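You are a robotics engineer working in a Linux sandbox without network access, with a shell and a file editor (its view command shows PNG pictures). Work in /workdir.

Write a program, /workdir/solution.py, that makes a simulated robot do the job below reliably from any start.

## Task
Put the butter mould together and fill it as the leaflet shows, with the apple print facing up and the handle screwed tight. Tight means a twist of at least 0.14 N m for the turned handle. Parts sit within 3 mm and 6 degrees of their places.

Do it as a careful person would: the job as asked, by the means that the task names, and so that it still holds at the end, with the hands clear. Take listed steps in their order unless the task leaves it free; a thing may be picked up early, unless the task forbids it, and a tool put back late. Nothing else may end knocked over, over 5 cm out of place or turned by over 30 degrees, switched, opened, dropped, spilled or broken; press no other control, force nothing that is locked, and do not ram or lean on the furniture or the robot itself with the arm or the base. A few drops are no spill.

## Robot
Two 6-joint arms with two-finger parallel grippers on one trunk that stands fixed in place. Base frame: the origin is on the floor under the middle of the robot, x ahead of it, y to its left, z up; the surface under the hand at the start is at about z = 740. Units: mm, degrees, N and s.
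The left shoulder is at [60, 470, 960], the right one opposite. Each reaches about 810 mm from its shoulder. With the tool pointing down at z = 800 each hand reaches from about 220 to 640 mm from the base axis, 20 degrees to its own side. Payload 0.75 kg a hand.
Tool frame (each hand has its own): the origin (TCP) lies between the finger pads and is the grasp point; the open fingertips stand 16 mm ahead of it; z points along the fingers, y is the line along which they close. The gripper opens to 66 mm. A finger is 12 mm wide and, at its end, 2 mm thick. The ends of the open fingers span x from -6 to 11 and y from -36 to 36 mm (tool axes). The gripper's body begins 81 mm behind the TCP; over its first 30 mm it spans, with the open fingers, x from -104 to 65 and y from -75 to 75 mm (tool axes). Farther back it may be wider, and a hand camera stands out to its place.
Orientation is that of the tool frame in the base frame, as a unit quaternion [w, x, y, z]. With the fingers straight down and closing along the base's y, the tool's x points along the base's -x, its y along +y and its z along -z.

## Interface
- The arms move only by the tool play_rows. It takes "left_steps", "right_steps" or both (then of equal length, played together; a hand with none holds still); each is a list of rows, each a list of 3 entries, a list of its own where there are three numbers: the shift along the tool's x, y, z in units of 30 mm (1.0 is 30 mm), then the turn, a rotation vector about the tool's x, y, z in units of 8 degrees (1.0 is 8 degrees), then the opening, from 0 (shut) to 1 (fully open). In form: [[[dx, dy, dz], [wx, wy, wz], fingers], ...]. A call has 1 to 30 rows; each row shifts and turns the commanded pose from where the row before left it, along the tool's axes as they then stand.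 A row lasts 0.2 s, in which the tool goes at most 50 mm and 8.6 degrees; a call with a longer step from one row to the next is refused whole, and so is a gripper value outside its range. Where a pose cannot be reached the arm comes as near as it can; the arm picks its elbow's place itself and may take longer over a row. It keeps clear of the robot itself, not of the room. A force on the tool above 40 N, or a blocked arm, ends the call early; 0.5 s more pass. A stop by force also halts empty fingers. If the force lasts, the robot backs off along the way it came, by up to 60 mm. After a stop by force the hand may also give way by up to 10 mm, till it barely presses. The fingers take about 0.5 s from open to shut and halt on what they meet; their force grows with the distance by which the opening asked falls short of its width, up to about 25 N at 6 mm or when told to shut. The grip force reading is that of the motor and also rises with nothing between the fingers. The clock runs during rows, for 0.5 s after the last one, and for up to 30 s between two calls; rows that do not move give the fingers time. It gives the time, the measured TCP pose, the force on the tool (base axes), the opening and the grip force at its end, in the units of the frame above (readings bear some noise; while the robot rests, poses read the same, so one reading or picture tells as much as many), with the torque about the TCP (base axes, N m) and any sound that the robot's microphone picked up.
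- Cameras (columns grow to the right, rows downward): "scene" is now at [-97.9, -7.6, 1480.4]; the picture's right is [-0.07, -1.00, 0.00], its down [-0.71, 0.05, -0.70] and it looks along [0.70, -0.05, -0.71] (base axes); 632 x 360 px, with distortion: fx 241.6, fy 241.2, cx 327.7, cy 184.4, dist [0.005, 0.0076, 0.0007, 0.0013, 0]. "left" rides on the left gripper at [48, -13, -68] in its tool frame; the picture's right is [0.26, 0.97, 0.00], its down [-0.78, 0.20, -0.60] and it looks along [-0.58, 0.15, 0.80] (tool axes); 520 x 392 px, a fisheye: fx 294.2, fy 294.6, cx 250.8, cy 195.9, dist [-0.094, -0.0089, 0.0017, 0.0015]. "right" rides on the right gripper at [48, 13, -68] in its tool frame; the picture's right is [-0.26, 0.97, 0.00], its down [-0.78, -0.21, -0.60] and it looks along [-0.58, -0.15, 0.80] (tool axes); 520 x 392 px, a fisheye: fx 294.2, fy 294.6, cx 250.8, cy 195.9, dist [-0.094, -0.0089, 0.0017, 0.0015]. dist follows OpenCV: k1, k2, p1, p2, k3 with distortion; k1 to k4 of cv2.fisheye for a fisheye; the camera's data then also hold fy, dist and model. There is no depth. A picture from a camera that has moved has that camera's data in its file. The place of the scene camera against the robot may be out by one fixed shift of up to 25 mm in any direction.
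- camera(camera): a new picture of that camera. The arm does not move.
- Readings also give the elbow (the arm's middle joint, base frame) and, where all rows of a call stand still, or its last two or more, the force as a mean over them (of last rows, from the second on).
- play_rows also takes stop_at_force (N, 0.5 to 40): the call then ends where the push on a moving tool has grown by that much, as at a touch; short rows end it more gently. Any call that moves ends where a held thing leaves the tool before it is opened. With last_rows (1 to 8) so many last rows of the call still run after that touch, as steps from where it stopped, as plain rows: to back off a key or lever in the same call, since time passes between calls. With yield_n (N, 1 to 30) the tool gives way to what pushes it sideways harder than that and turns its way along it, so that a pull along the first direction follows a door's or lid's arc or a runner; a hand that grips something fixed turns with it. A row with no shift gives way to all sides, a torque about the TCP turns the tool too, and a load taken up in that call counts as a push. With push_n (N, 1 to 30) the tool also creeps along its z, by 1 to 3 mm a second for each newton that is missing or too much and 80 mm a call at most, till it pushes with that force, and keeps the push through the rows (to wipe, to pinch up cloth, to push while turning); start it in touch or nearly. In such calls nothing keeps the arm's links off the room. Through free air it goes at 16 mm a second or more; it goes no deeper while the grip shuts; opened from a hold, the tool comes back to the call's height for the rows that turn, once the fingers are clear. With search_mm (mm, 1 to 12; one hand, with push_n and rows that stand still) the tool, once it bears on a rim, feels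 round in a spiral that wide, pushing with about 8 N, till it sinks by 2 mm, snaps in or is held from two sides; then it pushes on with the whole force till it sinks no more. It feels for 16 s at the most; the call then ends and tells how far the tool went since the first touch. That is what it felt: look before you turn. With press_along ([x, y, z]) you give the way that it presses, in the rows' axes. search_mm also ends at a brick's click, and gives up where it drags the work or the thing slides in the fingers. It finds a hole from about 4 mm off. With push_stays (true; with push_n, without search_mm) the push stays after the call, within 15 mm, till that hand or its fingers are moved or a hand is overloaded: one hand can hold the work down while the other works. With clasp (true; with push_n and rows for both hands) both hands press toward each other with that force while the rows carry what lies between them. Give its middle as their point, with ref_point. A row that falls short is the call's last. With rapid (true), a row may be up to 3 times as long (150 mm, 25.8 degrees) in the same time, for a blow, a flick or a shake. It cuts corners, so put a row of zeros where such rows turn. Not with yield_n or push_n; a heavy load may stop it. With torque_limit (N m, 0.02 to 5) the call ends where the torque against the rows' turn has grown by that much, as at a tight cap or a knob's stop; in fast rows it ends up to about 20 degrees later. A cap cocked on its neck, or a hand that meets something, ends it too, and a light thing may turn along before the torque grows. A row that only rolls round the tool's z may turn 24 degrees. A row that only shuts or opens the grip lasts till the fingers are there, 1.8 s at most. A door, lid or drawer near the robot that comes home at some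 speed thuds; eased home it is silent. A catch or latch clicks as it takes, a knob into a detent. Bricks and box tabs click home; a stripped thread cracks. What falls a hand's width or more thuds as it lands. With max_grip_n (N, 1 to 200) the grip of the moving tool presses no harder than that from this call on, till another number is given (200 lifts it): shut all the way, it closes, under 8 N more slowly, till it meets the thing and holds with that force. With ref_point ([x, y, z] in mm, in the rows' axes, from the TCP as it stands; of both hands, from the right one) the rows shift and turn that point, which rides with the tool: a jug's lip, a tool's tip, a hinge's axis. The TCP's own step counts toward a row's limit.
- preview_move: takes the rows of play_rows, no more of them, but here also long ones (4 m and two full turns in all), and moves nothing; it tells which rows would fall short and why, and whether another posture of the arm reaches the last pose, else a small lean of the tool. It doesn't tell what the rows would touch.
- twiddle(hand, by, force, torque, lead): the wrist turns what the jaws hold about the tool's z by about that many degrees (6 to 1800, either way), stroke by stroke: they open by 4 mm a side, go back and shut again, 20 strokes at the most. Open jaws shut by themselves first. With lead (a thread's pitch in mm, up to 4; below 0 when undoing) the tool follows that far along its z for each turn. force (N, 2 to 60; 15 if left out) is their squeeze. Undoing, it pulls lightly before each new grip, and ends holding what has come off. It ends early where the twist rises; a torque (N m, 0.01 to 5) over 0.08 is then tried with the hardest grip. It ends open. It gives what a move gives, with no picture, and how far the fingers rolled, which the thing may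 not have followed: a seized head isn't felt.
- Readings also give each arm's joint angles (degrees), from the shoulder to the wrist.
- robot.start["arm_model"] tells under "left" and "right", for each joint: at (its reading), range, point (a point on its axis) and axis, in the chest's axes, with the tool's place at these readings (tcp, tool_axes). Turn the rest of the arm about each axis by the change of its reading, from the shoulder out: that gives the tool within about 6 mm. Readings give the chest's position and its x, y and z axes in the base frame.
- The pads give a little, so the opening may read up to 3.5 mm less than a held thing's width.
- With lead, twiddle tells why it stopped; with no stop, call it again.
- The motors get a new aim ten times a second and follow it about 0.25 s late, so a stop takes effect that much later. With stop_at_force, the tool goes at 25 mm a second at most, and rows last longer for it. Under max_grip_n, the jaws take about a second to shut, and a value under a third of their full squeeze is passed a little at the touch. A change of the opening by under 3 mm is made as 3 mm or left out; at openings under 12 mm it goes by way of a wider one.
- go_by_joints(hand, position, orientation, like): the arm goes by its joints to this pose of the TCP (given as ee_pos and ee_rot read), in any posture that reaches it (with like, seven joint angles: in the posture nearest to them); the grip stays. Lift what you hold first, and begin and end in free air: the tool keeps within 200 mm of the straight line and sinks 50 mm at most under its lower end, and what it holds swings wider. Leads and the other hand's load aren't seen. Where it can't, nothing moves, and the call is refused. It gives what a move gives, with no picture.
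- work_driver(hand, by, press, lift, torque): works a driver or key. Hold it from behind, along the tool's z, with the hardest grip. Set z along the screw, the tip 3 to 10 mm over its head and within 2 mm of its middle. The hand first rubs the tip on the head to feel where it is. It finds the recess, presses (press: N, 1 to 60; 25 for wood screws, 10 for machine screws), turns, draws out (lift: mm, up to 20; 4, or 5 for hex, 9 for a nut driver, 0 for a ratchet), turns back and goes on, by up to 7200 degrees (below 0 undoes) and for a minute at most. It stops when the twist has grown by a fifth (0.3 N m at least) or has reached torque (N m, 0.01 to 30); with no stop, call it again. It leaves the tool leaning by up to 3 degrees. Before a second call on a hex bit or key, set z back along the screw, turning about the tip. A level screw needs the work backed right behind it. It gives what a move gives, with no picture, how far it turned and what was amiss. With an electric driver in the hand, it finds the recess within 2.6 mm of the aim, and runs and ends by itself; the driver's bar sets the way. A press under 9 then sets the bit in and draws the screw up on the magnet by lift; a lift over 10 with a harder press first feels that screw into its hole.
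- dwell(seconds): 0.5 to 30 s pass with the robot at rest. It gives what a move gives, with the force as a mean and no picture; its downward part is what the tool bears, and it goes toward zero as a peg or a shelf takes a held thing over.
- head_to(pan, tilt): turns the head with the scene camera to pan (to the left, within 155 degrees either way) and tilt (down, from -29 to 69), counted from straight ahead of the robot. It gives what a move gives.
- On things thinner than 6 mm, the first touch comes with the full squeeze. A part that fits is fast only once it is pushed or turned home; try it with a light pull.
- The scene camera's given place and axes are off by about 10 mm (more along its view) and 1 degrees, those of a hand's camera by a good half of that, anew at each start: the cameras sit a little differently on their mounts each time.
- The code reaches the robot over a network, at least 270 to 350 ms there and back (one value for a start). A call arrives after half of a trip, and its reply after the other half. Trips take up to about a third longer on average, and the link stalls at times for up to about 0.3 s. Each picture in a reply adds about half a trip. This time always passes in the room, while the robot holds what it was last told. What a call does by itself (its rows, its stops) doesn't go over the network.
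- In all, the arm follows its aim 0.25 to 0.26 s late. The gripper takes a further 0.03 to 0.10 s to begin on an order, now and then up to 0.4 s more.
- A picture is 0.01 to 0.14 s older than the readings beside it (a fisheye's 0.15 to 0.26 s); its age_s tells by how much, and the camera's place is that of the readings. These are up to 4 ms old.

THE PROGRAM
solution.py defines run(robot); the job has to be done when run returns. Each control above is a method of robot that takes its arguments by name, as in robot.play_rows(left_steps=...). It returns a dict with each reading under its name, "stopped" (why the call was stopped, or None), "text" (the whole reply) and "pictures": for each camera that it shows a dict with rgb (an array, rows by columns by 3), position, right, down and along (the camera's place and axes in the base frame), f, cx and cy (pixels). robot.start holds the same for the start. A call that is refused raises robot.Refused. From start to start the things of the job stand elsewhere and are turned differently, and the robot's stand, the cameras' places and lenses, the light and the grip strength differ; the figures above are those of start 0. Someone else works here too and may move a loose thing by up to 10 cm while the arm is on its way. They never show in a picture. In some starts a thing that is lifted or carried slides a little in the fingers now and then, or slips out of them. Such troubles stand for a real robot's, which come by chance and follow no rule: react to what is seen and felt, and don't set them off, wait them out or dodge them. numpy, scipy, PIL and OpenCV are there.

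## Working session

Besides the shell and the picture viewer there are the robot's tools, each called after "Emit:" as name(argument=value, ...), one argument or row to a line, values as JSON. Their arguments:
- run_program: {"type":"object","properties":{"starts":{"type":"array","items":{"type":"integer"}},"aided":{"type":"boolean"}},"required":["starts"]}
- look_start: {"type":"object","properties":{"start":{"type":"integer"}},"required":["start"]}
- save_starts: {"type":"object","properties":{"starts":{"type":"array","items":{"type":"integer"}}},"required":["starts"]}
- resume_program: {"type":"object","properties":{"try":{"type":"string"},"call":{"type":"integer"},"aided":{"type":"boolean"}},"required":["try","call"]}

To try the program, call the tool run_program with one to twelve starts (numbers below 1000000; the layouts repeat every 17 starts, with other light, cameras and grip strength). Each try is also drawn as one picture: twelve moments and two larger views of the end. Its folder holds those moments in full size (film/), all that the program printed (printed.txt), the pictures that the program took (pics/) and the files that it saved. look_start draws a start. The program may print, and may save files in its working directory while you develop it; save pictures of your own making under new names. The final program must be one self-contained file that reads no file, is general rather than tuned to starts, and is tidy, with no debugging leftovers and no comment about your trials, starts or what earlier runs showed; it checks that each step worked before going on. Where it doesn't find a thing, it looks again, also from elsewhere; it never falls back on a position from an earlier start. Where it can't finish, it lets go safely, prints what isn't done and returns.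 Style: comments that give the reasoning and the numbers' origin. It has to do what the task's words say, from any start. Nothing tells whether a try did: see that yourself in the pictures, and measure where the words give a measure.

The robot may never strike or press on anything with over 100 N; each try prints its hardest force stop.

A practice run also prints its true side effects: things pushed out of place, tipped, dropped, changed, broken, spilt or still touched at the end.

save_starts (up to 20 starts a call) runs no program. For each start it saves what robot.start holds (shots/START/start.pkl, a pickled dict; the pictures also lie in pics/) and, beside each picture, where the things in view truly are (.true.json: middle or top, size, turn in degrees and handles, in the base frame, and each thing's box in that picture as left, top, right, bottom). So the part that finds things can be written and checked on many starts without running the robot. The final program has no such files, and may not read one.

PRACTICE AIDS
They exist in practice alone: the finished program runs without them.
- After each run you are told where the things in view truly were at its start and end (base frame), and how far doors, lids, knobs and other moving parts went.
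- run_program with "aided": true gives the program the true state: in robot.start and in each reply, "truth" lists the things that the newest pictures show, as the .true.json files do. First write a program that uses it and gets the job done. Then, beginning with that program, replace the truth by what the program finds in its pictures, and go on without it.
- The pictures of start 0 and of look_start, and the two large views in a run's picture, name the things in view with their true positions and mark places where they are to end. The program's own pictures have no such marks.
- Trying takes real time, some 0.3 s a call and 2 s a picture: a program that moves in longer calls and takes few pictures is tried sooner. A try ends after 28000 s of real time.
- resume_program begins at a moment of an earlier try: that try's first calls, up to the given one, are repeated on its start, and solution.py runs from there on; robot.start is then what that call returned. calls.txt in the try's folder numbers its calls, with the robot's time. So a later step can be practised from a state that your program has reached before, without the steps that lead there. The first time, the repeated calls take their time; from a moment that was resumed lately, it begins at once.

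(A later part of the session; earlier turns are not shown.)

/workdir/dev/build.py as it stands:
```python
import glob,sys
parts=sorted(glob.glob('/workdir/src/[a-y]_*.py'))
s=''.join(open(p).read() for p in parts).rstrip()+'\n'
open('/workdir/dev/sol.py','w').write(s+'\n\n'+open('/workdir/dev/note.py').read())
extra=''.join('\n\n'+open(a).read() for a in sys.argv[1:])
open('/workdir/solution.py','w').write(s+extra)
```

```bash
cd /workdir && sed -n 1,250p src/h_job.py
```

```text
# ----------------------------------------------------------- seeing the table

def hand_pose(x, y, z, azimuth=0.0, lean=0.0):
    return shift(x, y, z) @ turn(z=azimuth) @ turn(y=-lean) @ DOWN


# Views (x, y, z, azimuth, lean) that cover the left half of the table from different sides.
SURVEY = np.array([(330, 380, 980, 0, 0), (290, 130, 980, 0, 0), (330, 200, 960, -50, 10), (490, 160, 970, 0, 0),
                   (480, 330, 960, -70, 0), (530, 400, 970, -10, 0), (400, 200, 970, 70, 0)])
PARKED = (260, 640, 1000, 40, 0)

# The leaflet's steps. Each kind's seats on the base: their places along it and their height; how far above
# its seat a part first meets others; and about how far above it the fingers let go. They do not fit between
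# the walls and the butter or the pressing board, and an end held further down would lever the sides over.
# The handle's seat is where its thread begins.
Fit = collections.namedtuple("Fit", "places height entry drop")
FITS = {
    "print": Fit([0], 24, 9, 0),
    "side": Fit([0], 14.3, 22, 0),
    "end": Fit([-56.9, 56.9], 24.7, 66, 16),
    "clamp": Fit([-74.35, 74.35], 66.5, 24, 0),
    "butter": Fit([0], 36, 54, 26),
    "press": Fit([0], 80, 10.5, 6),
    "handle": Fit([0], 100, 10.5, 0),
}
RIM = 90.5  # height of the walls


def leans(side):
    return side.local[2, 2] < np.cos(np.radians(5))


class Bench:
    """Both arms, and what they know of the table. One arm works at a time; the other one is parked."""

    def __init__(self, robot):
        self.robot, self.world = robot, World()
        self.arms = [Arm(self.world, robot, side) for side in ("left", "right")]
        self.mould = guises("base", 1)[0]  # what to look for when the base is lost

    @property
    def base(self):
        return self.bodies("base")[0]

    def bodies(self, kind):
        return [b for b in self.world.bodies if b.kind == kind]

    def fitted(self, kind):
        return [b for b in self.bodies(kind) if b.parent is self.base]

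    def missing(self):
        return [kind for kind, count in COUNTS.items() if len(self.bodies(kind)) < count]

    def seats(self, kind):
        """The poses that a kind of part may take, in the base's axes: for each place both ways round."""
        fit, sides = FITS[kind], sorted(self.fitted("side"), key=lambda b: b.local[1, 3])
        if kind == "side":
            return np.array([turn(z=a) @ shift(y=-35.8, z=fit.height) for a in (0, 0, 180, 180)])
        seats = [shift(x, 0, fit.height) for x in fit.places]
        if kind == "handle":
            seats = [b.local @ shift(z=fit.height - FITS["press"].height) for b in self.fitted("press")] or seats
        elif len(sides) == 2 and kind != "print":
            # The sides have a millimetre of play, and their grooves and notches with them.
            near, far = (b.local @ shift(z=0 if leans(b) else 70) for b in sides)
            pairs = [(apply(near, (x, 0, 0)), apply(far, (-x, 0, 0))) for x in fit.places]
            seats = [shift(*(a + b)[:2] / 2, fit.height) @ turn(z=(heading(b - a) - 90) * (len(pairs) > 1)) for a, b in pairs]
        return np.array([seat @ turn(z=a) for seat in seats for a in (0, 180)])

    def seat_of(self, body):
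        """The number of the place that the body is seated in, or None. The fits themselves bound it sideways."""
        slack = {"side": [5, 5, 2.8, 12, 5, 6], "handle": [5, 5, 7, 8, 8, 360]}.get(body.kind, [5, 5, 2.8, 5, 5, 6])
        for k, seat in enumerate(self.seats(body.kind) if body.parent is self.base else ()):
            off = unstep(inv(seat) @ body.local)
            off[2] = max(off[2], -off[2] - 6)  # nothing can lie under its seat; that is the picture's error
            if (off * np.where(np.arange(6) == 2, 1, np.sign(off)) < slack).all():
                return k // 2

    def open_seats(self, kind):
        filled = [self.seat_of(body) for body in self.bodies(kind)]
        return [k for k in range(2 * COUNTS[kind]) if k // 2 not in filled]

    def nearest_arm(self, point):
        return self.arms[int(point[1] < 0)]

    def mirrored(self, arm, x, y, z, azimuth, lean):
        """The joints for a pose given for the left arm."""
        k = np.sign(SHOULDER[arm.side][1])
        return within_reach(arm, hand_pose(x, k * y, z, k * azimuth, lean), 0)

    def park(self, arm):
        if not arm.parked:
            arm.travel(self.mirrored(arm, *PARKED))
            arm.parked = True

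    def go(self, arm, q):
        self.park(arm.other)
        arm.parked = False
        arm.travel(q)

    def observe(self, picture, skip=()):
        """Corrects all that a picture shows. Returns how well each body fitted (None: not in view)."""
        seen = {}
        # Until a clamp holds them, the sides may stand upright or lean outward.
        if self.bodies("base") and self.fitted("print") and not self.fitted("clamp"):
            for side in self.fitted("side"):
                if side not in skip and self.world.in_view(picture, side):
                    upright = side.local @ inv(LEANING) if leans(side) else side.local

                    def suppose(way):
                        side.local = upright @ way
                        side.loosen([0.1, 0.2, 0, 0.7, 0, 0.1])

                    ways = (LEANING, np.eye(4)) if leans(side) else (np.eye(4), LEANING)
                    seen[side] = self.world.follow(picture, side, suppose, ways, 0.85)
        return {**seen, **self.world.observe(picture, [*skip, *seen])}

    def look(self, arm):
        picture = arm.picture()
        return picture, self.observe(picture)

    def views_of(self, arm, point, distances):
        """Looks at a point from straight ahead, from the left and from the right."""
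        for distance, swing in zip(distances, (0, 60, -60)):
            self.go(arm, viewpoint(arm, point, distance, swing))
            yield self.look(arm)

    def scene_picture(self):
        for arm in self.arms:
            self.park(arm)
        data = self.robot.camera(camera="scene")["pictures"]["scene"]
        if self.world.scene_camera is None:
            U, _, V = np.linalg.svd(np.c_[data["right"], data["down"], data["along"]])
            self.world.scene_camera = Frame(self.world, None, pose(U @ V, data["position"]), [15, 15, 18, 0.8, 0.8, 0.8])
        picture = Picture(data)
        self.world.mask_robot(picture)
        return picture

    def calibrate(self):
        """Each hand camera learns its place from its fingers' outlines, and each arm its offsets from the base,
        which is large and easy to find. Returns the pictures of the base."""
        self.arms[0].call("head_to", pan=0, tilt=48)
        hints = [T[0][:3, 3] for T in proposals(self.world, [self.scene_picture()], self.mould, True, 3)]
        hints += [np.array([x, y, TABLE]) for x, y in ((450, 0), (400, 220), (400, -220))]
        pictures = []
        for arm in self.arms:
            self.go(arm, self.mirrored(arm, *SURVEY[0]))
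            for width in (30, 66):
                arm.set_opening(width)
                picture, fingers = arm.picture(mask=False), Fingers(arm.width)
                self.world.match(picture, arm.tool, lambda T: Sighting(picture, fingers, T))
            while not self.bodies("base"):
                if not hints:
                    raise Trouble("the base is not to be found")
                self.go(arm, viewpoint(arm, hints[0], 340))
                find(self.world, [arm.picture()], self.mould, hints.pop(0))
            pictures += [picture for picture, _ in self.views_of(arm, self.base.middle(), (340, 260, 260))]
        return pictures

    def take_stock(self, looks, pictures=(), near=None):
        """Forgets the things that the looks did not show in their places, and searches the pictures for all that lacks."""
        world, tally = self.world, collections.Counter()
        pictures = [*pictures, *(picture for picture, _ in looks)]
        for _, seen in looks:
            for body, share in seen.items():
                if share is not None and (near is None or np.linalg.norm(body.middle() - near) < 200):
                    # In the mould wood shows poorly on wood, so there one sighting outweighs several misses.
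                    tally[body] += -1 if not share else 3 if body.parent and body.parent.kind == "base" else 1
        for body in sorted(world.bodies, key=lambda b: b.parent is not None):
            members = body.group()[1:] or [body] if "rack" in body.kind else body.group()
            if body in world.bodies and sum(tally[b] for b in members) < (-1 if body.parent else 0):
                note("LOST", body.kind)
                self.forget(body.root() if "rack" in body.root().kind else body)  # a rack is found best with its boards
        with world.reviewing():
            map_table(world, pictures)
            for kind in COUNTS:
                while len(self.bodies(kind)) < COUNTS[kind] and self.search(kind, pictures, near):
                    pass
            if not self.bodies("slate"):
                find(world, pictures, guises("slate", 1)[0], near)
            map_table(world, pictures)

    def forget(self, body):
        if body.kind == "base":
            self.mould = [(b.kind, inv(body.pose()) @ b.pose()) for b in body.group()]
        self.world.bodies = [b for b in self.world.bodies if not b.rides_on(body)]

    def search(self, kind, pictures, near):
        """Looks for a part in its rack, on the table and in the mould. Returns whether it was found."""
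        world = self.world
        if kind == "base" or not self.bodies("base"):
            return kind == "base" and find(world, pictures, self.mould, near)
        rack, slots = RACK_SLOTS.get(kind, (None, ()))
        due = all(not self.open_seats(earlier) for earlier in list(FITS)[:list(FITS).index(kind)])
        groups = guises(kind, 0 if self.bodies(rack) else COUNTS[kind] - len(self.bodies(kind)))
        return (any(find_in(world, pictures, kind, holder, T) for holder in self.bodies(rack) for T in slots)
                or any(find(world, pictures, group, near) for group in groups)
                or due and self.world.handled[kind] and
                any(find_in(world, pictures, kind, self.base, T) for T in self.seats(kind)[self.open_seats(kind)[::2]]))

    def survey(self, pictures=()):
        """Looks over the whole table, and again from shifted places as long as something lacks."""
        for offset in ((0, 0, 0, 0, 0), (-40, 50, -30, 25, 10), (30, -40, -40, -25, 15)):
            looks = []
            for arm in sorted(self.arms, key=lambda arm: arm.parked):
                for view in SURVEY + offset:
                    self.go(arm, self.mirrored(arm, *view))
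                    looks.append(self.look(arm))
            scene = self.scene_picture()
            for base in self.bodies("base"):
                self.world.see(scene, base)
            self.take_stock(looks, [scene, *pictures])
            if not self.missing():
                return
            pictures = []
        raise Trouble("not to be found: " + ", ".join(self.missing()))


# ---------------------------------------------------------------- single acts

class Hands(Bench):
    """Picking up, setting down, sliding, fitting and screwing. Each act raises Trouble unless it is seen or felt to work."""

    def locate(self, picture, body):
        """Matches a body, allowing for a nudge to it or to what it stands in, and for an arm that reads worse than usual."""
        def loosen(play):
            picture.arm.tool.loosen(min(play, 3) * np.array([1, 1, 1, 0.15, 0.15, 0.15]))
            body.root().loosen(play * ON_TABLE * [1, 1, 1, 1, 1, 0.7], axes=pose(None, body.root().middle()))
            if body.parent:
                body.loosen(min(play, 2) * np.array([0.5, 0.5, 0.3, 1.5, 1.5, 0.5]))

        return self.world.follow(picture, body, loosen, (0, 3, 10), 0.75)

    def confirm(self, arm, body):
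        """Takes a picture, which has to show the body about where it is expected."""
        picture, was = arm.picture(), inv(arm.pose()) @ body.pose()
        share = self.locate(picture, body)
        note("confirm", body.kind, share, unstep(inv(was) @ inv(arm.pose()) @ body.pose()))
        self.observe(picture, [body])
        if not share:
            raise Trouble(f"the {body.kind} is not where it was")

    def check_hold(self, arm):
        """Measures how the part sits in the fingers, between which it may have slid or swung."""
        def loosen(play):
            arm.held.loosen(play * np.array([1, 0, 1, 0, 1.3, 0]) + [0, 0.1, 0, 0.2, 0, 0.2], axes=arm.pose())

        if arm.width < arm.grip.width - 5:
            raise Trouble(f"the {arm.held.kind} has slipped out")
        picture = arm.picture()
        share = self.world.follow(picture, arm.held, loosen, (0.7, 4, 10), 0.93)
```

```bash
cd /workdir && sed -n 251,470p src/h_job.py
```

```text
        note("hold", share, unstep(inv(arm.held.local @ arm.grip.after)))
        if not share:
            raise Trouble(f"the {arm.held.kind} is not seen in the hand")
        return picture

    def reach_for(self, arm, body, grip):
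        """Brings the open fingers down round a part, steering by the hand's camera."""
        def above(height):
            return shift(z=height) @ body.pose() @ grip.before

        arm.opening = grip.gape
        self.go(arm, arm.joints_for(above(APPROACH)))
        if body.kind == "handle" and body.parent is None:
            body.loosen([3, 3, 0, 0, 0, 3], axes=pose(None, body.middle()))  # it rolls
        self.confirm(arm, body)
        top = apply(body.pose(), body.shape.points)[:, 2].max() - apply(above(0), (3.5, 0, 16))[2]
        arm.settle(above(min(top + 10, APPROACH)))
        self.confirm(arm, body)
        arm.settle(above(0), 1.5, 3)
        note("at grip", unstep(inv(above(0)) @ arm.pose()))
        if np.linalg.norm((arm.pose() - above(0))[:3, 3]) > 5:
            raise Trouble(f"the fingers do not get down to the {body.kind}")

    def shut_on(self, arm, body, grip):
        # Butter dents from 7 N on.
        arm.set_opening(0, max_grip_n=5.5 if body.kind == "butter" else 200)
        note("gripped", arm.width, arm.reply[arm.side + "_gripper_force"])
        if not -4 < arm.width - grip.width < 3:
            raise Trouble(f"the {body.kind} is not square between the fingers")

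    def pick(self, arm, body, grip):
        self.reach_for(arm, body, grip)
        self.shut_on(arm, body, grip)
        # The pads square the part up and centre it; along them it stays where it was. Its rack turns with it.
        support, was = body.root(), body.pose()
        body.attach(arm.tool)
        body.local = step(unstep(body.local @ grip.before) * [1, 0, 1, 0, 1, 0]) @ inv(grip.after)
        body.loosen(np.array([1.0, 0.5, 1.0, 1.0, 1.5, 1.0]) * (2 if grip.skew else 1), [1, 0, 1, 0, 1, 0], arm.pose())
        arm.held, arm.grip = body, grip
        self.world.handled[body.kind] += 1
        if support is not body:
            support.set_pose(was @ turn(z=0.9 * grip.skew) @ inv(was) @ support.pose())
            support.loosen((1.5 + abs(grip.skew) / 4) * ON_TABLE)
        arm.settle(shift(z=30) @ arm.pose(), 3.0, 4)  # the base's weight alone pulls the arm down by 25 mm
        self.check_hold(arm)

    def withdraw(self, arm):
        """Opens the fingers a little and takes them straight up."""
        held, arm.held = arm.width, None
        if arm.opening < held + 5:
            arm.set_opening(held + 11)
            if arm.width < arm.opening - 4:
                # The fingers press on walls from within and would lift them: they go up barely open.
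                note("WEDGED", held, arm.width)
                arm.set_opening(held + 1.5)
        arm.settle(shift(z=APPROACH) @ arm.pose(), 4.0, 2)

    def set_down(self, arm, goal):
        """Stands the held part on the table."""
        def above(height):
            return shift(z=height) @ goal @ inv(body.local)

        body = arm.held
        self.go(arm, arm.joints_for(above(25)))
        with contextlib.suppress(Trouble):  # seen or not, it has to be put down
            self.check_hold(arm)
        arm.settle(above(8), 2.0)
        arm.line(above(-3), 2)
        if body.pose()[2, 3] > goal[2, 3] + 2:
            arm.line(above(-7), 2)
        note("set down", unstep(inv(goal) @ body.pose()))
        body.attach(None)
        body.set_pose(shift(*(body.pose() - goal)[:2, 3]) @ goal)
        body.loosen(2.5 * ON_TABLE, [1, 1, 0, 0, 0, 1], pose(None, body.middle()))
        self.withdraw(arm)
        self.confirm(arm, body)

    def carry(self, arm, body, grip, goal):
        self.pick(arm, body, grip)
        self.set_down(arm, goal)

    def slide(self, arm, body, grip, goal):
        """Slides a thing, and the rack that it may stand in, along the table."""
        self.reach_for(arm, body, grip)
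        if grip.width:
            self.shut_on(arm, body, grip)
        start, end = (shift(z=0 if grip.width else -7) @ T for T in (arm.pose(), goal @ grip.after))
        arm.line(start)
        arm.line(end, 3, start)
        root = body.root()
        root.set_pose(goal @ inv(body.pose()) @ root.pose())
        root.loosen(4 * ON_TABLE, axes=pose(None, root.middle()))
        self.withdraw(arm)
        self.confirm(arm, body)

    def check_mould(self, arm):
        """Measures the held part and the mould under it in one picture."""
        def shares():
            seen = self.observe(picture, [arm.held])
            note("mould", [(b.kind, round(float(seen[b]), 2)) for b in self.base.group() if seen.get(b) is not None])
            return {body: seen[body] > 0 for body in self.base.group() if seen.get(body) is not None}

        picture = self.check_hold(arm)
        found = shares()
        if 2 * sum(found.values()) < len(found):
            any(self.locate(picture, body) for body in found)
            found = shares()
            if 3 * sum(found.values()) < len(found):
                raise Trouble("the mould is not as it was")

    def shaken(self):
        """After a push the mould may have slid a little, and its parts within their play."""
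        self.base.loosen(0.7 * ON_TABLE)
        for part in self.base.group()[1:]:
            part.loosen([0.3, 0.3, 0.05, 0.3, 0.1, 0.1])

    def lower_into(self, arm, seat):
        """Lowers the held part into its seat (a function that gives its pose), or as near to it as the fingers can go."""
        def above(height, aside=0.0):
            return shift(z=height) @ seat() @ shift(aside) @ inv(body.local)

        def miss():
            return unstep(inv(seat()) @ body.pose())

        body, entry = arm.held, FITS[arm.held.kind].entry
        self.go(arm, arm.joints_for(above(entry + 25)))
        for aside in (0, 0, 1.2, -1.2, 0):
            self.check_mould(arm)
            note("wait", miss())
            for height, within in ((entry + 11, 1.2), (entry + 5, 0.9)):
                arm.settle(above(height, aside), within)
                self.check_mould(arm)
                note("hover", miss())
            tips = apply(inv(self.base.pose()) @ above(0), np.array(Fingers(arm.width).corners)[:, 0])[..., 2].min()
            drop = max(RIM + 3 - tips, 0) if body.kind in ("butter", "press") else FITS[body.kind].drop
            # An end that just misses the grooves spreads the sides; swayed along them, it lets them fall back onto it.
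            sways = [0, 1.3, -1.3] if body.kind == "end" else []
            # The shake leaves the hand within 3 mm of its command; more than that, and the part bears on a rim.
            while height > drop and miss()[2] < height + 4.5:
                height = max(height - (9 if sways or height > entry else 12), drop - 1)
                arm.line(above(height, sways.pop(0) if sways else aside * (height > entry - 10)), 2)
                note("down", height, miss(), np.array(arm.reply[arm.side + "_force"]))
            if miss()[2] > 4.5 and body.kind in ("print", "side"):
                arm.feel_in(8, 4)  # only the base is firm enough to be felt over
            self.shaken()
            self.check_mould(arm)
            note("end", miss())
            if miss()[2] < drop + 3.8 and (np.abs(miss()[:2]) < 5).all():
                return
            note("AGAIN", body.kind, miss())
            arm.line(above(entry + 15), 3)
        raise Trouble(f"the {body.kind} does not go in")

    def fit(self, arm, number):
        """Puts the held part into the seat of that number."""
        def seat():
            return self.base.pose() @ self.seats(body.kind)[number]

        body = arm.held
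        self.lower_into(arm, seat)
        # Let go, the part settles somewhere between where it was held and its seat.
        resting = seat() @ step(unstep(inv(seat()) @ body.pose()) * [0.5, 0.5, 0, 0, 0, 0.5])
        body.attach(self.base)
        body.set_pose(resting)
        body.loosen(np.zeros(6), 0)
        self.withdraw(arm)
        picture = arm.picture()
        self.observe(picture, [body])
        share = self.world.follow(picture, body, lambda play: body.loosen(play * np.array([0.7, 0.7, 1, 0.8, 0.8, 0.7])), (1.2, 4, 9), 0.75)
        note("seated", body.kind, share, unstep(inv(seat()) @ body.pose()), [leans(b) for b in self.fitted("side")])
        if not share or self.seat_of(body) is None:
            raise Trouble(f"the {body.kind} is not seen in its seat")
        # It lies on its seat, which is known better than a picture from above can tell.
        body.set_pose(seat() @ step(unstep(inv(seat()) @ body.pose()) * [1, 1, 0.3, 0.3, 0.3, 1]))
        body.loosen([0, 0, 0.2, 0.2, 0.2, 0], [1, 1, 0.3, 0.3, 0.3, 1])

    def straighten(self, side):
        """Stands a leaning side upright by narrowing the fingers round its top."""
        _, arm, grip, _ = best_transfer(self.world, side, RIGHTING_GRIPS, side.pose() @ inv(LEANING))
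        note("STRAIGHTEN", arm and arm.side)
        if not arm:
            raise Trouble("a leaning side is out of reach")
        self.reach_for(arm, side, grip)
        arm.set_opening(13)
        side.local = side.local @ inv(LEANING)
        self.shaken()
        self.withdraw(arm)
        self.look(arm)

    def screw(self, handle):
        """Turns the handle on by one stroke of the wrist. Returns whether it is tight.

        The thread takes three turns. The twist reads up to 0.1 N m of friction, so 0.3 leaves a margin over the
        0.14 asked for. A weak grip slips before that; a twist that stays over 0.24 then still holds 0.14.
        """
        def cost(arm, grip):
            T = handle.pose() @ grip.before
            return reach_cost(arm, T @ turn(z=150)) + abs(arm.joints_for(T)[5] + 150) / 10 + 0.5 * arm.parked

        arm, grip = min(itertools.product(self.arms, SCREWING_GRIPS), key=lambda option: cost(*option))
        self.reach_for(arm, handle, grip)
        self.shut_on(arm, handle, grip)
        tight, start = False, arm.q[5]
        while not tight and arm.q[5] < 145 and arm.roll(160 - arm.q[5], 8, torque_limit=0.1):
            twists = []
            while len(twists) < 8 and max(twists, default=0) < 0.3 and arm.q[5] < 168:
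                arm.roll(2, 1)
                twists.append(arm.twist())
            note("twist", arm.q[5], np.array(twists) * 100)
            tight = len(twists) > 1 and np.mean(twists[-2:]) > 0.24
        # The thread's pitch is 1.5 mm.
        handle.local = handle.local @ shift(z=-1.5 * (arm.q[5] - start) / 360)
        handle.loosen([0.5, 0.5, 0.5, 0.5, 0.5, 0])
        self.shaken()
        self.withdraw(arm)
        self.confirm(arm, handle)
        note("stroke", arm.side, start, tight, unstep(inv(self.seats("handle")[0]) @ handle.local))
        return tight
```

```bash
cd /workdir && cat src/i_steps.py; cat dev/hx.py dev/hc.py dev/x_4.py dev/note.py dev/rec.py dev/ov.py dev/ed.py dev/n.sh dev/kin.py
```

```text
# ------------------------------------------------------------------- the job

EASY = 3.0  # a transfer that costs less than this is made at once


def sparing_rack(body, grips):
    """The grips that leave the rack in which a board stands within 22 degrees of how it stood at first."""
    rack = body.root()
    turned = unstep(inv(rack.home) @ rack.pose())[5]
    return [g for g in grips if "rack" not in rack.kind or not g.skew or abs(turned + g.skew) < 22]


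class Job(Hands):
    """Decides what to do next from what is on the table now, so that it can go on after any mishap."""

    def __init__(self, robot):
        super().__init__(robot)
        self.site, self.tight, self.strokes = None, False, 0

    def spots(self, body, worth):
        """Free places on the table for a body, and what each costs; worth(poses) is the cost of going on from there."""
        level = np.array([flat(x, y, yaw) for x in range(260, 580, 30) for y in range(-450, 451, 30) for yaw in range(0, 360, 30)])
        found = []
        for poses in (level @ group[0][1] for group in guises(body.kind, 1) if len(group) == 1):
            poses = poses[gaps(body, poses, self.world.bodies, self.world.free) > 30]
            with supposing(self.base, self.base.pose() if self.site is None else self.site):
                poses = poses[gaps(body, poses, [self.base]) > 60]
            cost = worth(poses) + np.linalg.norm(poses[:, :3, 3] - body.middle(), axis=1) / 300
            best = np.argsort(cost)[:300]
            found.append((poses[best], cost[best]))
        return [np.concatenate(column) for column in zip(*found)]

    def slides(self, root):
        """Poses to which a thing can be slid without meeting others. A rack stays within 42 mm and 24 degrees of its home."""
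        start, rack = root.pose(), "rack" in root.kind
        middle = root.middle()
        poses = np.array([shift(*middle) @ turn(z=way) @ shift(far) @ turn(z=spin - way) @ shift(*-middle) @ start
                          for far in ((10, 25, 40) if rack else (25, 50, 80, 120)) for way in range(0, 360, 30)
                          for spin in ((0, -12, 12, -23, 23) if rack else (0, -20, 20, -40, 40))])
        if rack:
            moved = np.array([unstep(inv(root.home) @ T) for T in poses])
            poses = poses[(np.linalg.norm(moved[:, :2], axis=1) < 42) & (np.abs(moved[:, 5]) < 24)]
        ways = np.array([between(start, T, 4) for T in poses]).reshape(-1, 4, 4)
        room = gaps(root, np.vstack([[start], ways]), self.world.bodies, self.world.free)
        return poses[room[1:].reshape(-1, 4).min(1) >= np.clip(room[0], CELL - 1, 10)]

    def bring_nearer(self, body, grips, goals, rise, direct):
        """Carries or slides a part to where it is easier to take, if that beats the direct cost. Returns whether it did."""
        def worth(poses):
            # Where it is still out of reach, nearer is better.
            far = np.min([np.linalg.norm(poses[:, :3, 3] - shoulder, axis=1) for shoulder in SHOULDER.values()], 0)
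            onward = onward_cost(self.arms, grips, poses, goals, rise)
            if body.kind == "handle" and grips is SCREWING_GRIPS:
                upright = np.array([flat(400, y, yaw) for y in (-250, 250) for yaw in range(0, 360, 60)])
                onward = np.where(poses[:, 2, 2] > 0.9, onward, 3 + onward_cost(self.arms, GRIPS["handle"], poses, upright))
            return 1 + np.minimum(onward, 15 + np.maximum(far - 500, 0) / 8)

        root, options = body.root(), []
        if root is body or root is self.base:
            spots, cost = self.spots(body, worth)
            options.append((best_transfer(self.world, body, GRIPS[body.kind], spots, cost), self.carry, body, spots))
        if root is body or "rack" in root.kind:
            slides = self.slides(root) @ inv(root.pose())
            cost = worth(slides @ body.pose()) + (2 if root is body else 0)
            for member in root.group()[root is not body:]:
                holds, poses = GRIPS[member.kind] + SLIDING_GRIPS.get(member.kind, []), slides @ member.pose()
                options.append((best_transfer(self.world, member, holds, poses, cost), self.slide, member, poses))
        (cost, arm, grip, k), act, member, poses = min(options, key=lambda option: option[0][0])
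        note("nearer", body.kind, direct, cost, act.__name__, arm and (arm.side, unstep(inv(member.pose()) @ poses[k]), grip.skew))
        if cost >= 1.3 * direct:
            return False
        act(arm, member, grip, poses[k])
        return True

    def prepare_site(self):
        """Gets the base to where both arms work well on it, with room round it. Returns whether anything was to do."""
        base = self.base
        if self.site is not None and np.linalg.norm((base.pose() - self.site)[:3, 3]) < 12 and abs(base.pose()[:3, 0] @ self.site[:3, 0]) > 0.99:
            if gaps(base, base.pose()[None], self.world.bodies)[0] > 8:
                return False
        sites = np.array([base.pose()] + [flat(x, y, yaw) for x in range(300, 400, 20) for y in range(-60, 61, 20)
                                          for yaw in range(0, 180, 15)])
        cost = 1.5 * (np.arange(len(sites)) > 0)
        for kind, fit in FITS.items():
            grips = [g for g in (SCREWING_GRIPS if kind == "handle" else GRIPS[kind]) if g.cost < 1]
            after, price = np.array([g.after for g in grips]), np.array([g.cost for g in grips])
            arms = {self.nearest_arm(b.middle()) for b in self.bodies(kind)}
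            for arm, seat in itertools.product(arms, self.seats(kind)[::2]):
                cost += (price + reach_cost(arm, sites[:, None] @ seat @ after, fit.entry + 25)).min(1) / (2 * len(arms))
        # The print board goes on first; the other parts have to be picked up beside the standing walls.
        movable = [b for b in self.world.bodies if b.kind in FITS and b.parent is None]
        near = np.array([gaps(base, sites, [b]) < (12 if b.kind == "print" else 35) for b in movable])
        fixed = gaps(base, sites, [b for b in self.world.bodies if b not in movable], self.world.free) < 10
        fixed[0] = False
        k = np.argmin(cost + 1.5 * near.sum(0) + 1000 * fixed)
        self.site = sites[k]
        note("site", k, unstep(sites[k])[[0, 1, 5]], cost[k], [b.kind for b, n in zip(movable, near[:, k]) if n])
        for body in itertools.compress(movable, near[:, k]):
            grips = SCREWING_GRIPS if body.kind == "handle" else GRIPS[body.kind]
            if self.bring_nearer(body, grips, self.site @ self.seats(body.kind), FITS[body.kind].entry + 25, np.inf):
                return True
            raise Trouble(f"the {body.kind} cannot be cleared away")
        if k == 0:
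            return False
        goals = np.array([self.site, self.site @ turn(z=180)])
        cost, arm, grip, k = best_transfer(self.world, base, GRIPS["base"], goals)
        if arm:
            self.carry(arm, base, grip, goals[k])
        elif not self.bring_nearer(base, GRIPS["base"], goals, APPROACH, np.inf):
            raise Trouble("the base is out of reach")
        return True

    def deliver(self, kind):
        """Fits one more part of a kind, or does what has to come first."""
        fit, numbers = FITS[kind], self.open_seats(kind)
        grips, rise = SCREWING_GRIPS if kind == "handle" else GRIPS[kind], fit.entry + 25 - fit.drop
        goals = self.base.pose() @ self.seats(kind)[numbers] @ shift(z=fit.drop)
        plans = [(best_transfer(self.world, b, sparing_rack(b, grips), goals, 0, rise), b)
                 for b in self.bodies(kind) if self.seat_of(b) is None]
        # The harder board comes first, while the other one can still serve to slide their rack by.
        for (cost, arm, grip, k), body in sorted(plans, key=lambda plan: -plan[0][0]):
            note("plan", kind, cost, arm and (arm.side, unstep(grip.after), grip.skew))
            if cost > EASY and self.bring_nearer(body, grips, goals, rise, cost):
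                return
            if arm:
                self.pick(arm, body, grip)
                return self.fit(arm, numbers[k])
        raise Trouble(f"the {kind} is out of reach")

    def advance(self):
        """Does the next thing that is to be done. Returns False when nothing is left."""
        if len(self.base.group()) == 1 and self.prepare_site():
            return True
        self.site = None
        leaning_sides = [b for b in self.fitted("side") if leans(b)]
        due = [kind for kind in FITS if self.open_seats(kind)]
        if leaning_sides and not self.fitted("clamp"):
            self.straighten(leaning_sides[0])
        elif due:
            self.tight, self.strokes = False, 0
            self.deliver(due[0])
        elif not self.tight:
            self.strokes += 1
            if self.strokes > 8:
                raise Trouble("the handle does not get tight")
            self.tight = self.screw(self.bodies("handle")[0])
        else:
            return not self.inspect()
        return True

    def inspect(self):
        """Looks the finished mould over from three sides. Returns whether all parts are in their seats."""
        arm = min(self.arms, key=lambda arm: arm.parked)
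        self.take_stock(list(self.views_of(arm, self.base.middle() + [0, 0, 50], (230, 230, 230))))
        note("inspect", [(b.kind, unstep(b.local).round(1).tolist()[:3]) for b in self.base.group()[1:]])
        if self.missing():
            raise Trouble("gone from the mould: " + ", ".join(self.missing()))
        return not any(self.open_seats(kind) for kind in FITS)

    def free_hand(self):
        """Stands what the working hand still holds on a free spot, or lets go of what it is on."""
        arm = min(self.arms, key=lambda arm: arm.parked)
        body = arm.held
        if body and arm.width > arm.grip.width - 5:
            arm.settle(shift(z=np.clip(TABLE + 125 - body.pose()[2, 3], 0, 90)) @ arm.pose(), 4.0)
            spots, cost = self.spots(body, lambda poses: reach_cost(arm, poses @ inv(body.local)))
            for goal in spots[np.argsort(cost)[:np.isfinite(cost).sum()]]:
                if crowding(self.world, goal @ inv(body.local), arm.width + 11, [body]) < 0.3:
                    self.set_down(arm, goal)
                    return arm
        if body:
            self.forget(body)
        self.withdraw(arm)
        return arm

    def recover(self):
        """After a mishap: frees the hand, then looks where things are now."""
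        place = np.r_[min(self.arms, key=lambda arm: arm.parked).pose()[:2, 3], TABLE + 20]
        arm = self.free_hand()
        self.take_stock(list(self.views_of(arm, place, (300, 260, 260))), near=place)
        if self.missing():
            self.survey()

    def work(self):
        """Does the job, going on after mishaps; a dozen of them, or a part that cannot be found, end it."""
        self.survey(self.calibrate())
        mishaps, upset = 0, False
        for _ in range(70):
            try:
                if upset:
                    self.recover()
                upset = False
                checkpoint(self)
                if not self.advance():
                    return
            except (Trouble, self.robot.Refused) as trouble:
                note("TROUBLE", trouble)
                mishaps, upset = mishaps + 1, True
                if mishaps == 12 or str(trouble).startswith("not to be found"):
                    raise
        raise Trouble("too many steps")

    def undone(self):
        if not self.bodies("base"):
            return ["all of it"]
        return [f"the {kind} is not in place" for kind in FITS if self.open_seats(kind)] + ["the handle is not tight"] * (not self.tight)


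def run(robot):
    job = Job(robot)
    try:
        job.work()
        print("The mould is put together and filled, and its handle is tight.")
    except (Trouble, robot.Refused) as trouble:
        print(f"Stopped: {trouble}. Not done: {'; '.join(job.undone())}.")
        with contextlib.suppress(Trouble, robot.Refused):
            job.free_hand()
    for arm in job.arms:
        with contextlib.suppress(Trouble, robot.Refused):
            job.park(arm)
from dbg import *
H=pickle.load(open('/workdir/tmp/holds.pkl','rb'))
def pic(h):
    p=Picture({**h['data'],'rgb':cv2.imdecode(h['data']['rgb'],1)});p.blocked=np.unpackbits(h['blocked'])[:p.blocked.size].reshape(p.blocked.shape)>0;return p
def get(run,i): return next(h for h in H if h['run'].endswith(str(run)) and h['i']==i)
def sight(p,h,T):
    s=SHAPES[h['kind']];return Sighting(p,s,T,[(s,T)])
def draw(p,h,T,box=None,z=3,text=''):
    uv=p.project(apply(T,sight(p,h,T).points))
    im=cv2.resize(np.clip((p.rgb[:,:,::-1]/255)**0.7*290,0,255).astype(np.uint8),None,fx=z,fy=z,interpolation=cv2.INTER_CUBIC)
    for u in uv: cv2.circle(im,tuple(np.round((u+.5)*z*16-8).astype(int)),20,(0,255,0),-1,cv2.LINE_AA,4)
    im=cv2.rotate(im,cv2.ROTATE_180)
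    if box: im=im[box[1]*z:box[3]*z,box[0]*z:box[2]*z].copy()
    cv2.putText(im,str(text),(5,20),0,.6,(0,255,255),2);return im
if __name__=='__main__':
    ims=[]
    for run,i,box in((23,131,(260,0,360,130)),(23,135,(260,0,360,130)),(23,139,(260,0,360,130)),(19,312,(280,230,380,360)),(19,315,(280,230,380,360)),(19,324,(280,230,380,360))):
        h=get(run,i);p=pic(h);ims.append(draw(p,h,h['tool']@h['now'],box,4,i))
    montage(ims,3)
    last={}
    for h in H:
        d=unstep(h['now']@inv(h['was']))
        d=unstep(inv(h['now']@h['grip']))-unstep(inv(h['was']@h['grip']))
        if np.abs(d).max()>2.5: print(h['run'][-2:],h['i'],h['kind'],d[[0,2,4]].round(1),end=' | ')
"collects the hold pictures of runs"
from ov import *
out=[]
for run in sys.argv[1:]:
    L=load(run);C=cks(run)
    def patch(G):
        h0=G['Job'].check_hold
        def ch(s,arm):
            was=arm.held.local.copy();b=arm.held
            try: return h0(s,arm)
            finally:
                p=G['PICS'][max(G['PICS'])];K=inv(arm.camera.pose())
                out.append(dict(run=run,i=p.index,kind=b.kind,data={**L[p.index][2]['pictures'][arm.side],'rgb':cv2.imencode('.png',L[p.index][2]['pictures'][arm.side]['rgb'])[1]},blocked=np.packbits(p.blocked),tool=K@arm.pose(),was=was,now=b.local.copy(),grip=arm.grip.after,others=[(o.kind,K@o.pose()) for o in s.world.bodies if o is not b]))
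        G['Job'].check_hold=ch
    for a,b in zip(C,C[1:]+[len(L)]):
        try: from_ck(run,a,b,patch,True,True,L)
        except Exception as e: print(run,a,type(e),e)
    print(run,len(out))
pickle.dump(out,open('/workdir/tmp/holds.pkl','wb'))
RESUME=None
def checkpoint(J):
    if not hasattr(J.robot,"_r") or type(J.robot._r).__name__=="Fake": return
    W=J.world;r=J.robot;J.robot=None
    for a in J.arms: a.robot=None;a.reply={k:v for k,v in a.reply.items() if k!='pictures'}
    class P(_pickle.Pickler):
        def persistent_id(s,o):
            if isinstance(o,type) and o.__name__ in globals() and globals()[o.__name__] is o: return ('g',o.__name__)
            if isinstance(o,Shape): return ('s',[k for k,v in SHAPES.items() if v is o][0])
    P(open(f'ck{len(r.log)-1+OFFSET}.pkl','wb')).dump(J)
    J.robot=r
    for a in J.arms: a.robot=r
OFFSET=0
def restore(robot,path):
    global OFFSET
    class U(_pickle.Unpickler):
        def persistent_load(s,i): return globals()[i[1]] if i[0]=='g' else SHAPES[i[1]]
    J=U(open(path,'rb')).load();J.robot=robot;OFFSET=int(path.split('ck')[-1][:-4])
    for a in J.arms: a.robot=robot
    return J
_run=run;_Job=Job
def run(robot):
    global ROBOT
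    ROBOT=robot=Recorder(robot)
    if RESUME:
        J=restore(robot,RESUME);J.survey0=J.survey
        def first(*a): del J.survey,J.calibrate,J.survey0
        J.survey=first;J.calibrate=lambda:None
        _Job.__init__=lambda s,r:None;_Job.__new__=lambda c,*a:J
    try: _run(robot)
    except SystemExit: note('END')
    finally: robot.dump()
np.set_printoptions(suppress=True,linewidth=170,precision=1)
def _f(x):
    if isinstance(x,(float,np.floating)): return round(float(x),2)
    if isinstance(x,dict): return ' '.join(f'{k}:{_f(v)}' for k,v in x.items())
    if isinstance(x,tuple): return ' '.join(str(_f(v)) for v in x)
    if isinstance(x,np.ndarray): return '['+' '.join(f'{v:.1f}' for v in x.ravel())+']'
    return x
ROBOT=None
def note(*a):
    line=' '.join(str(v) for v in [f'[{len(ROBOT.log)-1+globals().get("OFFSET",0) if ROBOT else 0}]',*[_f(x) for x in a]])
    real=ROBOT is not None and type(ROBOT._r).__name__!="Fake"
    if real: open('notes.txt','a').write(line+'\n')
    if not real or str(a[0]).isupper(): print(line[:150])
import pickle as _pickle
class Recorder:
    def __init__(s,robot):
        s._r=robot;s.start=robot.start;s.Refused=robot.Refused;s.log=[('start',{},dict(robot.start))];s.truth=robot.start.get('truth')
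    def __getattr__(s,name):
        f=getattr(s._r,name)
        def g(**kw):
            r=f(**kw);s.log.append((name,kw,dict(r)))
            if r.get('truth'): s.truth=r['truth']
            return r
        return g
    def dump(s):
        out=[]
        for n,kw,r in s.log:
            r=dict(r)
            if r.get('pictures'):
                r['pictures']={k:{**p,'rgb':cv2.imencode('.png',np.asarray(p['rgb']))[1]} for k,p in r['pictures'].items()}
            out.append((n,kw,r))
        _pickle.dump(out,open('log.pkl','wb'))
"overlays at given calls, replayed from the checkpoint before each: ov.py RUN calls [zoom] [new]"
import sys,re;sys.path.insert(0,'/workdir/dev')
from replay import *
def from_ck(run,ck,stop,patch=None,own=True,quiet=False,L=None):
    d=glob.glob(f'/workdir/runs/{run}*')[0];L=L or load(run)
    src=open(d+'/solution.py' if own else '/workdir/solution.py').read()
    G={};exec(compile(src,'solution.py','exec'),G)
    off=int(re.search(r"RESUME='.*ck(\d+)",open(d+'/solution.py').read()+"RESUME='ck0")[1])
    G['RESUME']=f'{d}/ck{ck}.pkl' if ck else None;F=Fake(L[ck-off:],stop-ck);G['F']=F
    G['Recorder'].dump=lambda s:None
    if quiet: G['note']=lambda *a:None
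    P0=G['Picture'].__init__;G['PICS']={}
    def pinit(s,*a,**k): P0(s,*a,**k);s.index=F.i+ck-1;G['PICS']={**dict(list(G['PICS'].items())[-3:]),s.index:s}
    G['Picture'].__init__=pinit
    if patch: patch(G)
    try: G['run'](F)
    except Done: pass
    return G
def cks(run): return sorted(int(p.split('ck')[-1][:-4]) for p in glob.glob(glob.glob(f'/workdir/runs/{run}*')[0]+'/ck*.pkl'))
if __name__=='__main__':
    run=sys.argv[1];want=[int(a) for a in sys.argv[2].split(',')];z=float(sys.argv[3]) if len(sys.argv)>3 else 1.2;ims=[];L=load(run)
    def patch(G):
        def draw(w):
            if G['PICS']:
                p=G['PICS'][max(G['PICS'])]
                if p.index in mine and not hasattr(p,'done'):
                    p.done=1;im=overlay(w,p,z,mask=False);cv2.putText(im,str(p.index),(5,20),0,.6,(0,255,255),2);ims.append(im)
        p0=G['Arm'].call;G['Arm'].call=lambda s,*a,**k:(draw(s.world),p0(s,*a,**k))[1]
    groups={}
    for w in want: groups.setdefault(max([0]+[c for c in cks(run) if c<w]),[]).append(w)
    for ck,mine in groups.items(): from_ck(run,ck,max(mine)+2,patch,'new' not in sys.argv,'v' not in sys.argv,L)
    montage(ims,min(len(ims),2 if z>0.9 else 3))
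def sub(path,a,b,n=1):
    path='/workdir/'+path;s=open(path).read();assert s.count(a)>=1,(path,a);open(path,'w').write(s.replace(a,b,n))
def between(path,a,b,new):
    "replace from the start of a up to the start of b"
    path='/workdir/'+path;s=open(path).read();i=s.index(a);j=s.index(b,i) if b else len(s);open(path,'w').write(s[:i]+new+s[j:])
# notes of a run between two call numbers, without the routine lines
awk -v a=$2 -v b=$3 '{n=substr($1,2)+0} n>=a && n<=b' /workdir/runs/$1*/notes.txt | grep -vE "${4:- (hold|mould) }" | cut -c1-${5:-120}
"offline kinematic rehearsal of the plans on the true layouts (no pictures, ideal arms)"
from dbg import *
import sol
class KRobot:
    def __init__(s):
        s.T={k:hand_pose(330,y,1030) for k,y in(('left',150),('right',-235))};s.w={'left':66,'right':66};s.rows=0;s.start=s.reply()
    def reply(s):
        r={'stopped':None}
        for k,T in s.T.items():
            q=solve_joints(k,T);q=q-Arm.friction(Arm,q[None])[1][0];M=chain(k,q)[0];x,y,z,w=Rotation.from_matrix(M[:3,:3]).as_quat()
            r.update({k+'_ee_pos':M[:3,3],k+'_ee_rot':[w,x,y,z],k+'_gripper_width':s.w[k],k+'_force':[0,0,0],k+'_gripper_force':0})
        return r
    def play_rows(s,**kw):
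        for k in s.T:
            for d,w,o in kw.get(k+'_steps',[]):
                s.T[k]=s.T[k]@step(np.r_[np.array(d)*30,np.array(w)*8]);s.w[k]=max(o*66,s.hold);s.rows+=1
        return s.reply()
    hold=0
class KJob(Job):
    def confirm(s,*a): pass
    def check_hold(s,arm): return {}
    def check_mould(s,arm): return {}
    def reach_for(s,arm,body,grip):
        s.robot.hold=0;Job.reach_for(s,arm,body,grip);s.robot.hold=grip.width
    def screw(s,h): return True
    def inspect(s): return True
    def fit(s,arm,number):
        seat=lambda:s.base.pose()@s.seats(body.kind)[number]
        body=arm.held;f=FITS[body.kind];s.lower_into(arm,seat);body.attach(s.base);body.set_pose(seat());s.withdraw(arm)
def mk(s):
    J=KJob(KRobot());W=J.world;T=truths(s)
    for t in T:
        if 'rack' not in t['name']: Body(W,KIND[t['name']],None,truepose(t),np.zeros(6))
    for kind,(name,slots) in RACK_SLOTS.items():
        a,b=J.bodies(kind);U=a.pose()@inv(slots[0])
        if np.linalg.norm((U@slots[1]-b.pose())[:3,3])>10: U=a.pose()@turn(z=180)@inv(slots[0])
        r=Body(W,name,None,U,np.zeros(6));a.attach(r);b.attach(r)
    W.free=(GRID[...,0]>212)&(GRID[...,0]<790)&(abs(GRID[...,1])<600)
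    W.relief=np.minimum(1.7*CELL*cv2.distanceTransform(((GRID[...,0]>680)&(abs(GRID[...,1]+50)<215)).astype(np.uint8),cv2.DIST_L2,3),200)
    return J
if __name__=='__main__':
    verbose='v' in sys.argv
    def note(*a):
        if a[0]=='site' and a[1] or a[0]=='nearer' and a[3]<1.3*a[2] or a[0]=='plan' and 2<a[2]<99 or verbose and a[0] in('site','nearer','plan'): print('  ',*[sol._f(x) for x in a])
    sol.note=note
    for s in [int(a) for a in sys.argv[1:] if a!='v'] or range(17):
        J=mk(s);t0=time.time();print('layout',s)
        try:
            for n in range(25):
                if not J.advance(): break
            print('   done' if n<24 else '   LOOP',n,'acts',J.robot.rows,'rows',round(time.time()-t0),'s')
        except Trouble as e: print('   TROUBLE',e)
```

```bash
cd /workdir/dev && cat dbg.py && python build.py && python hx.py | cut -c1-2500
```

```text
import sys; sys.path.insert(0,'/workdir/dev')
from sol import *
import pickle,json,glob,time
from mont import montage
np.set_printoptions(suppress=True,linewidth=170,precision=2)
KIND={'mould base':'base','apple print board':'print','grooved side':'side','end board':'end','mould clamp':'clamp','butter block':'butter','pressing board':'press','turned handle':'handle','butter slate':'slate','short rack':'short rack','long rack':'long rack'}
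def truepose(t):
    T=turn(z=t['yaw'])
    if t['name']=='turned handle' and t['tilt']>45: T=T@turn(y=-90)
    return pose(T[:3,:3],np.array(t['centre'][:2]+[np.mean(t['foot_top_z'])])-T[:3,2]*t['size'][2]/2)
def readq(r,side):
    w,x,y,z=r[side+'_ee_rot'];return solve_joints(side,pose(Rotation.from_quat([x,y,z,w]).as_matrix(),r[side+'_ee_pos']))
def overlay(W,pic,z=2,crop=None,mask=True,extra=()):
    im=pic.rgb[:,:,::-1].copy()*1.15
    if mask: im[pic.blocked]=im[pic.blocked]*.8+[40,0,20]
    im=cv2.resize(np.clip(im,0,255).astype(np.uint8),None,fx=z,fy=z,interpolation=cv2.INTER_CUBIC)
    C=inv(W.camera_of(pic).pose())
    pts=[apply(C@b.pose(),W.sighting(pic,b.shape,C@b.pose(),[b]).points) for b in W.bodies]+list(extra)
    for P in pts:
        for u in pic.project(P): cv2.circle(im,tuple(np.round((u+.5)*z*16-8).astype(int)),int(12),(0,255,0),-1,cv2.LINE_AA,4)
    if pic.fisheye: im=cv2.rotate(im,cv2.ROTATE_180)
    if crop: im=im[int(crop[1]*z):int(crop[3]*z),int(crop[0]*z):int(crop[2]*z)]
    return im
def load(run):
    L=pickle.load(open(glob.glob(f'/workdir/runs/{run}*')[0]+'/log.pkl','rb'))
    for n,kw,r in L:
        for p in (r.get('pictures') or {}).values(): p['rgb']=cv2.imdecode(p['rgb'],1)
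    return L
def shots(L): return [(i,k,p) for i,(n,kw,r) in enumerate(L) if n=='camera' for k,p in r['pictures'].items()]
def raw(p,z=1,text=''):
    im=p['rgb'][:,:,::-1].copy()
    if p['model']=='fisheye': im=cv2.rotate(im,cv2.ROTATE_180)
    im=cv2.resize(im,None,fx=z,fy=z,interpolation=cv2.INTER_CUBIC if z>1 else cv2.INTER_AREA);cv2.putText(im,str(text),(5,20),0,.6,(0,255,255),2);return im
def truths(s):
    from lay import layout
    return [t for t in layout(s) if t['name'] in KIND]
def replay_pics(L,W,A):
    "yield pictures of a log, keeping the arms' readings"
    for i,(n,kw,r) in enumerate(L):
        if 'left_ee_pos' in r:
            for s,a in A.items(): a.moved_to(readq(r,s));a.width=r[s+'_gripper_width']
        if n=='camera':
            for k,p in r['pictures'].items(): yield i,k,p
17 227 end [-0.3  6.7  0.2] | 17 455 handle [-0.1  2.6  0.7] | 22 328 side [-0.  -6.5  0.1] | 22 340 side [-1.4  2.9  3. ] | 22 404 end [-2.8 -2.4  2.7] | 22 497 clamp [ 3.5 -3.1 -0.3] | 18 161 side [ 0.3  2.6 -0.1] | 19 118 base [-2.7  1.1  9.7] | 19 241 side [-0.1 -6.8 -0.2] | 19 271 end [  8.2 -13.7  -3.8] | 19 312 end [-8.   0.7  0.1] | 19 319 end [ 1.2 -4.2  1.8] | 19 327 end [4.  0.6 5.7] | 19 355 clamp [ 0.9  0.7 -2.7] | 19 359 clamp [ 1.3 -2.8  2.1] | 19 430 butter [-1.4 -2.7  2.2] | 21 95 print [-0.2 -6.1  0.4] | 21 121 side [ 1.9 -8.6 -0.2] | 21 235 end [-1.8 -2.9  1.3] | 21 254 clamp [-3.  -3.1  1.6] | 21 280 clamp [ 0.6 -5.1 -0.6] | 23 135 side [ 9.1 -3.  -0.8] | 23 159 side [ 5.7  5.4 -4.6] | 23 176 side [ 4.4  3.5 -3.6] | 23 190 side [-1.6  2.6 -3.6] | 23 205 side [-2.7  3.9 -6.4] | 
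```

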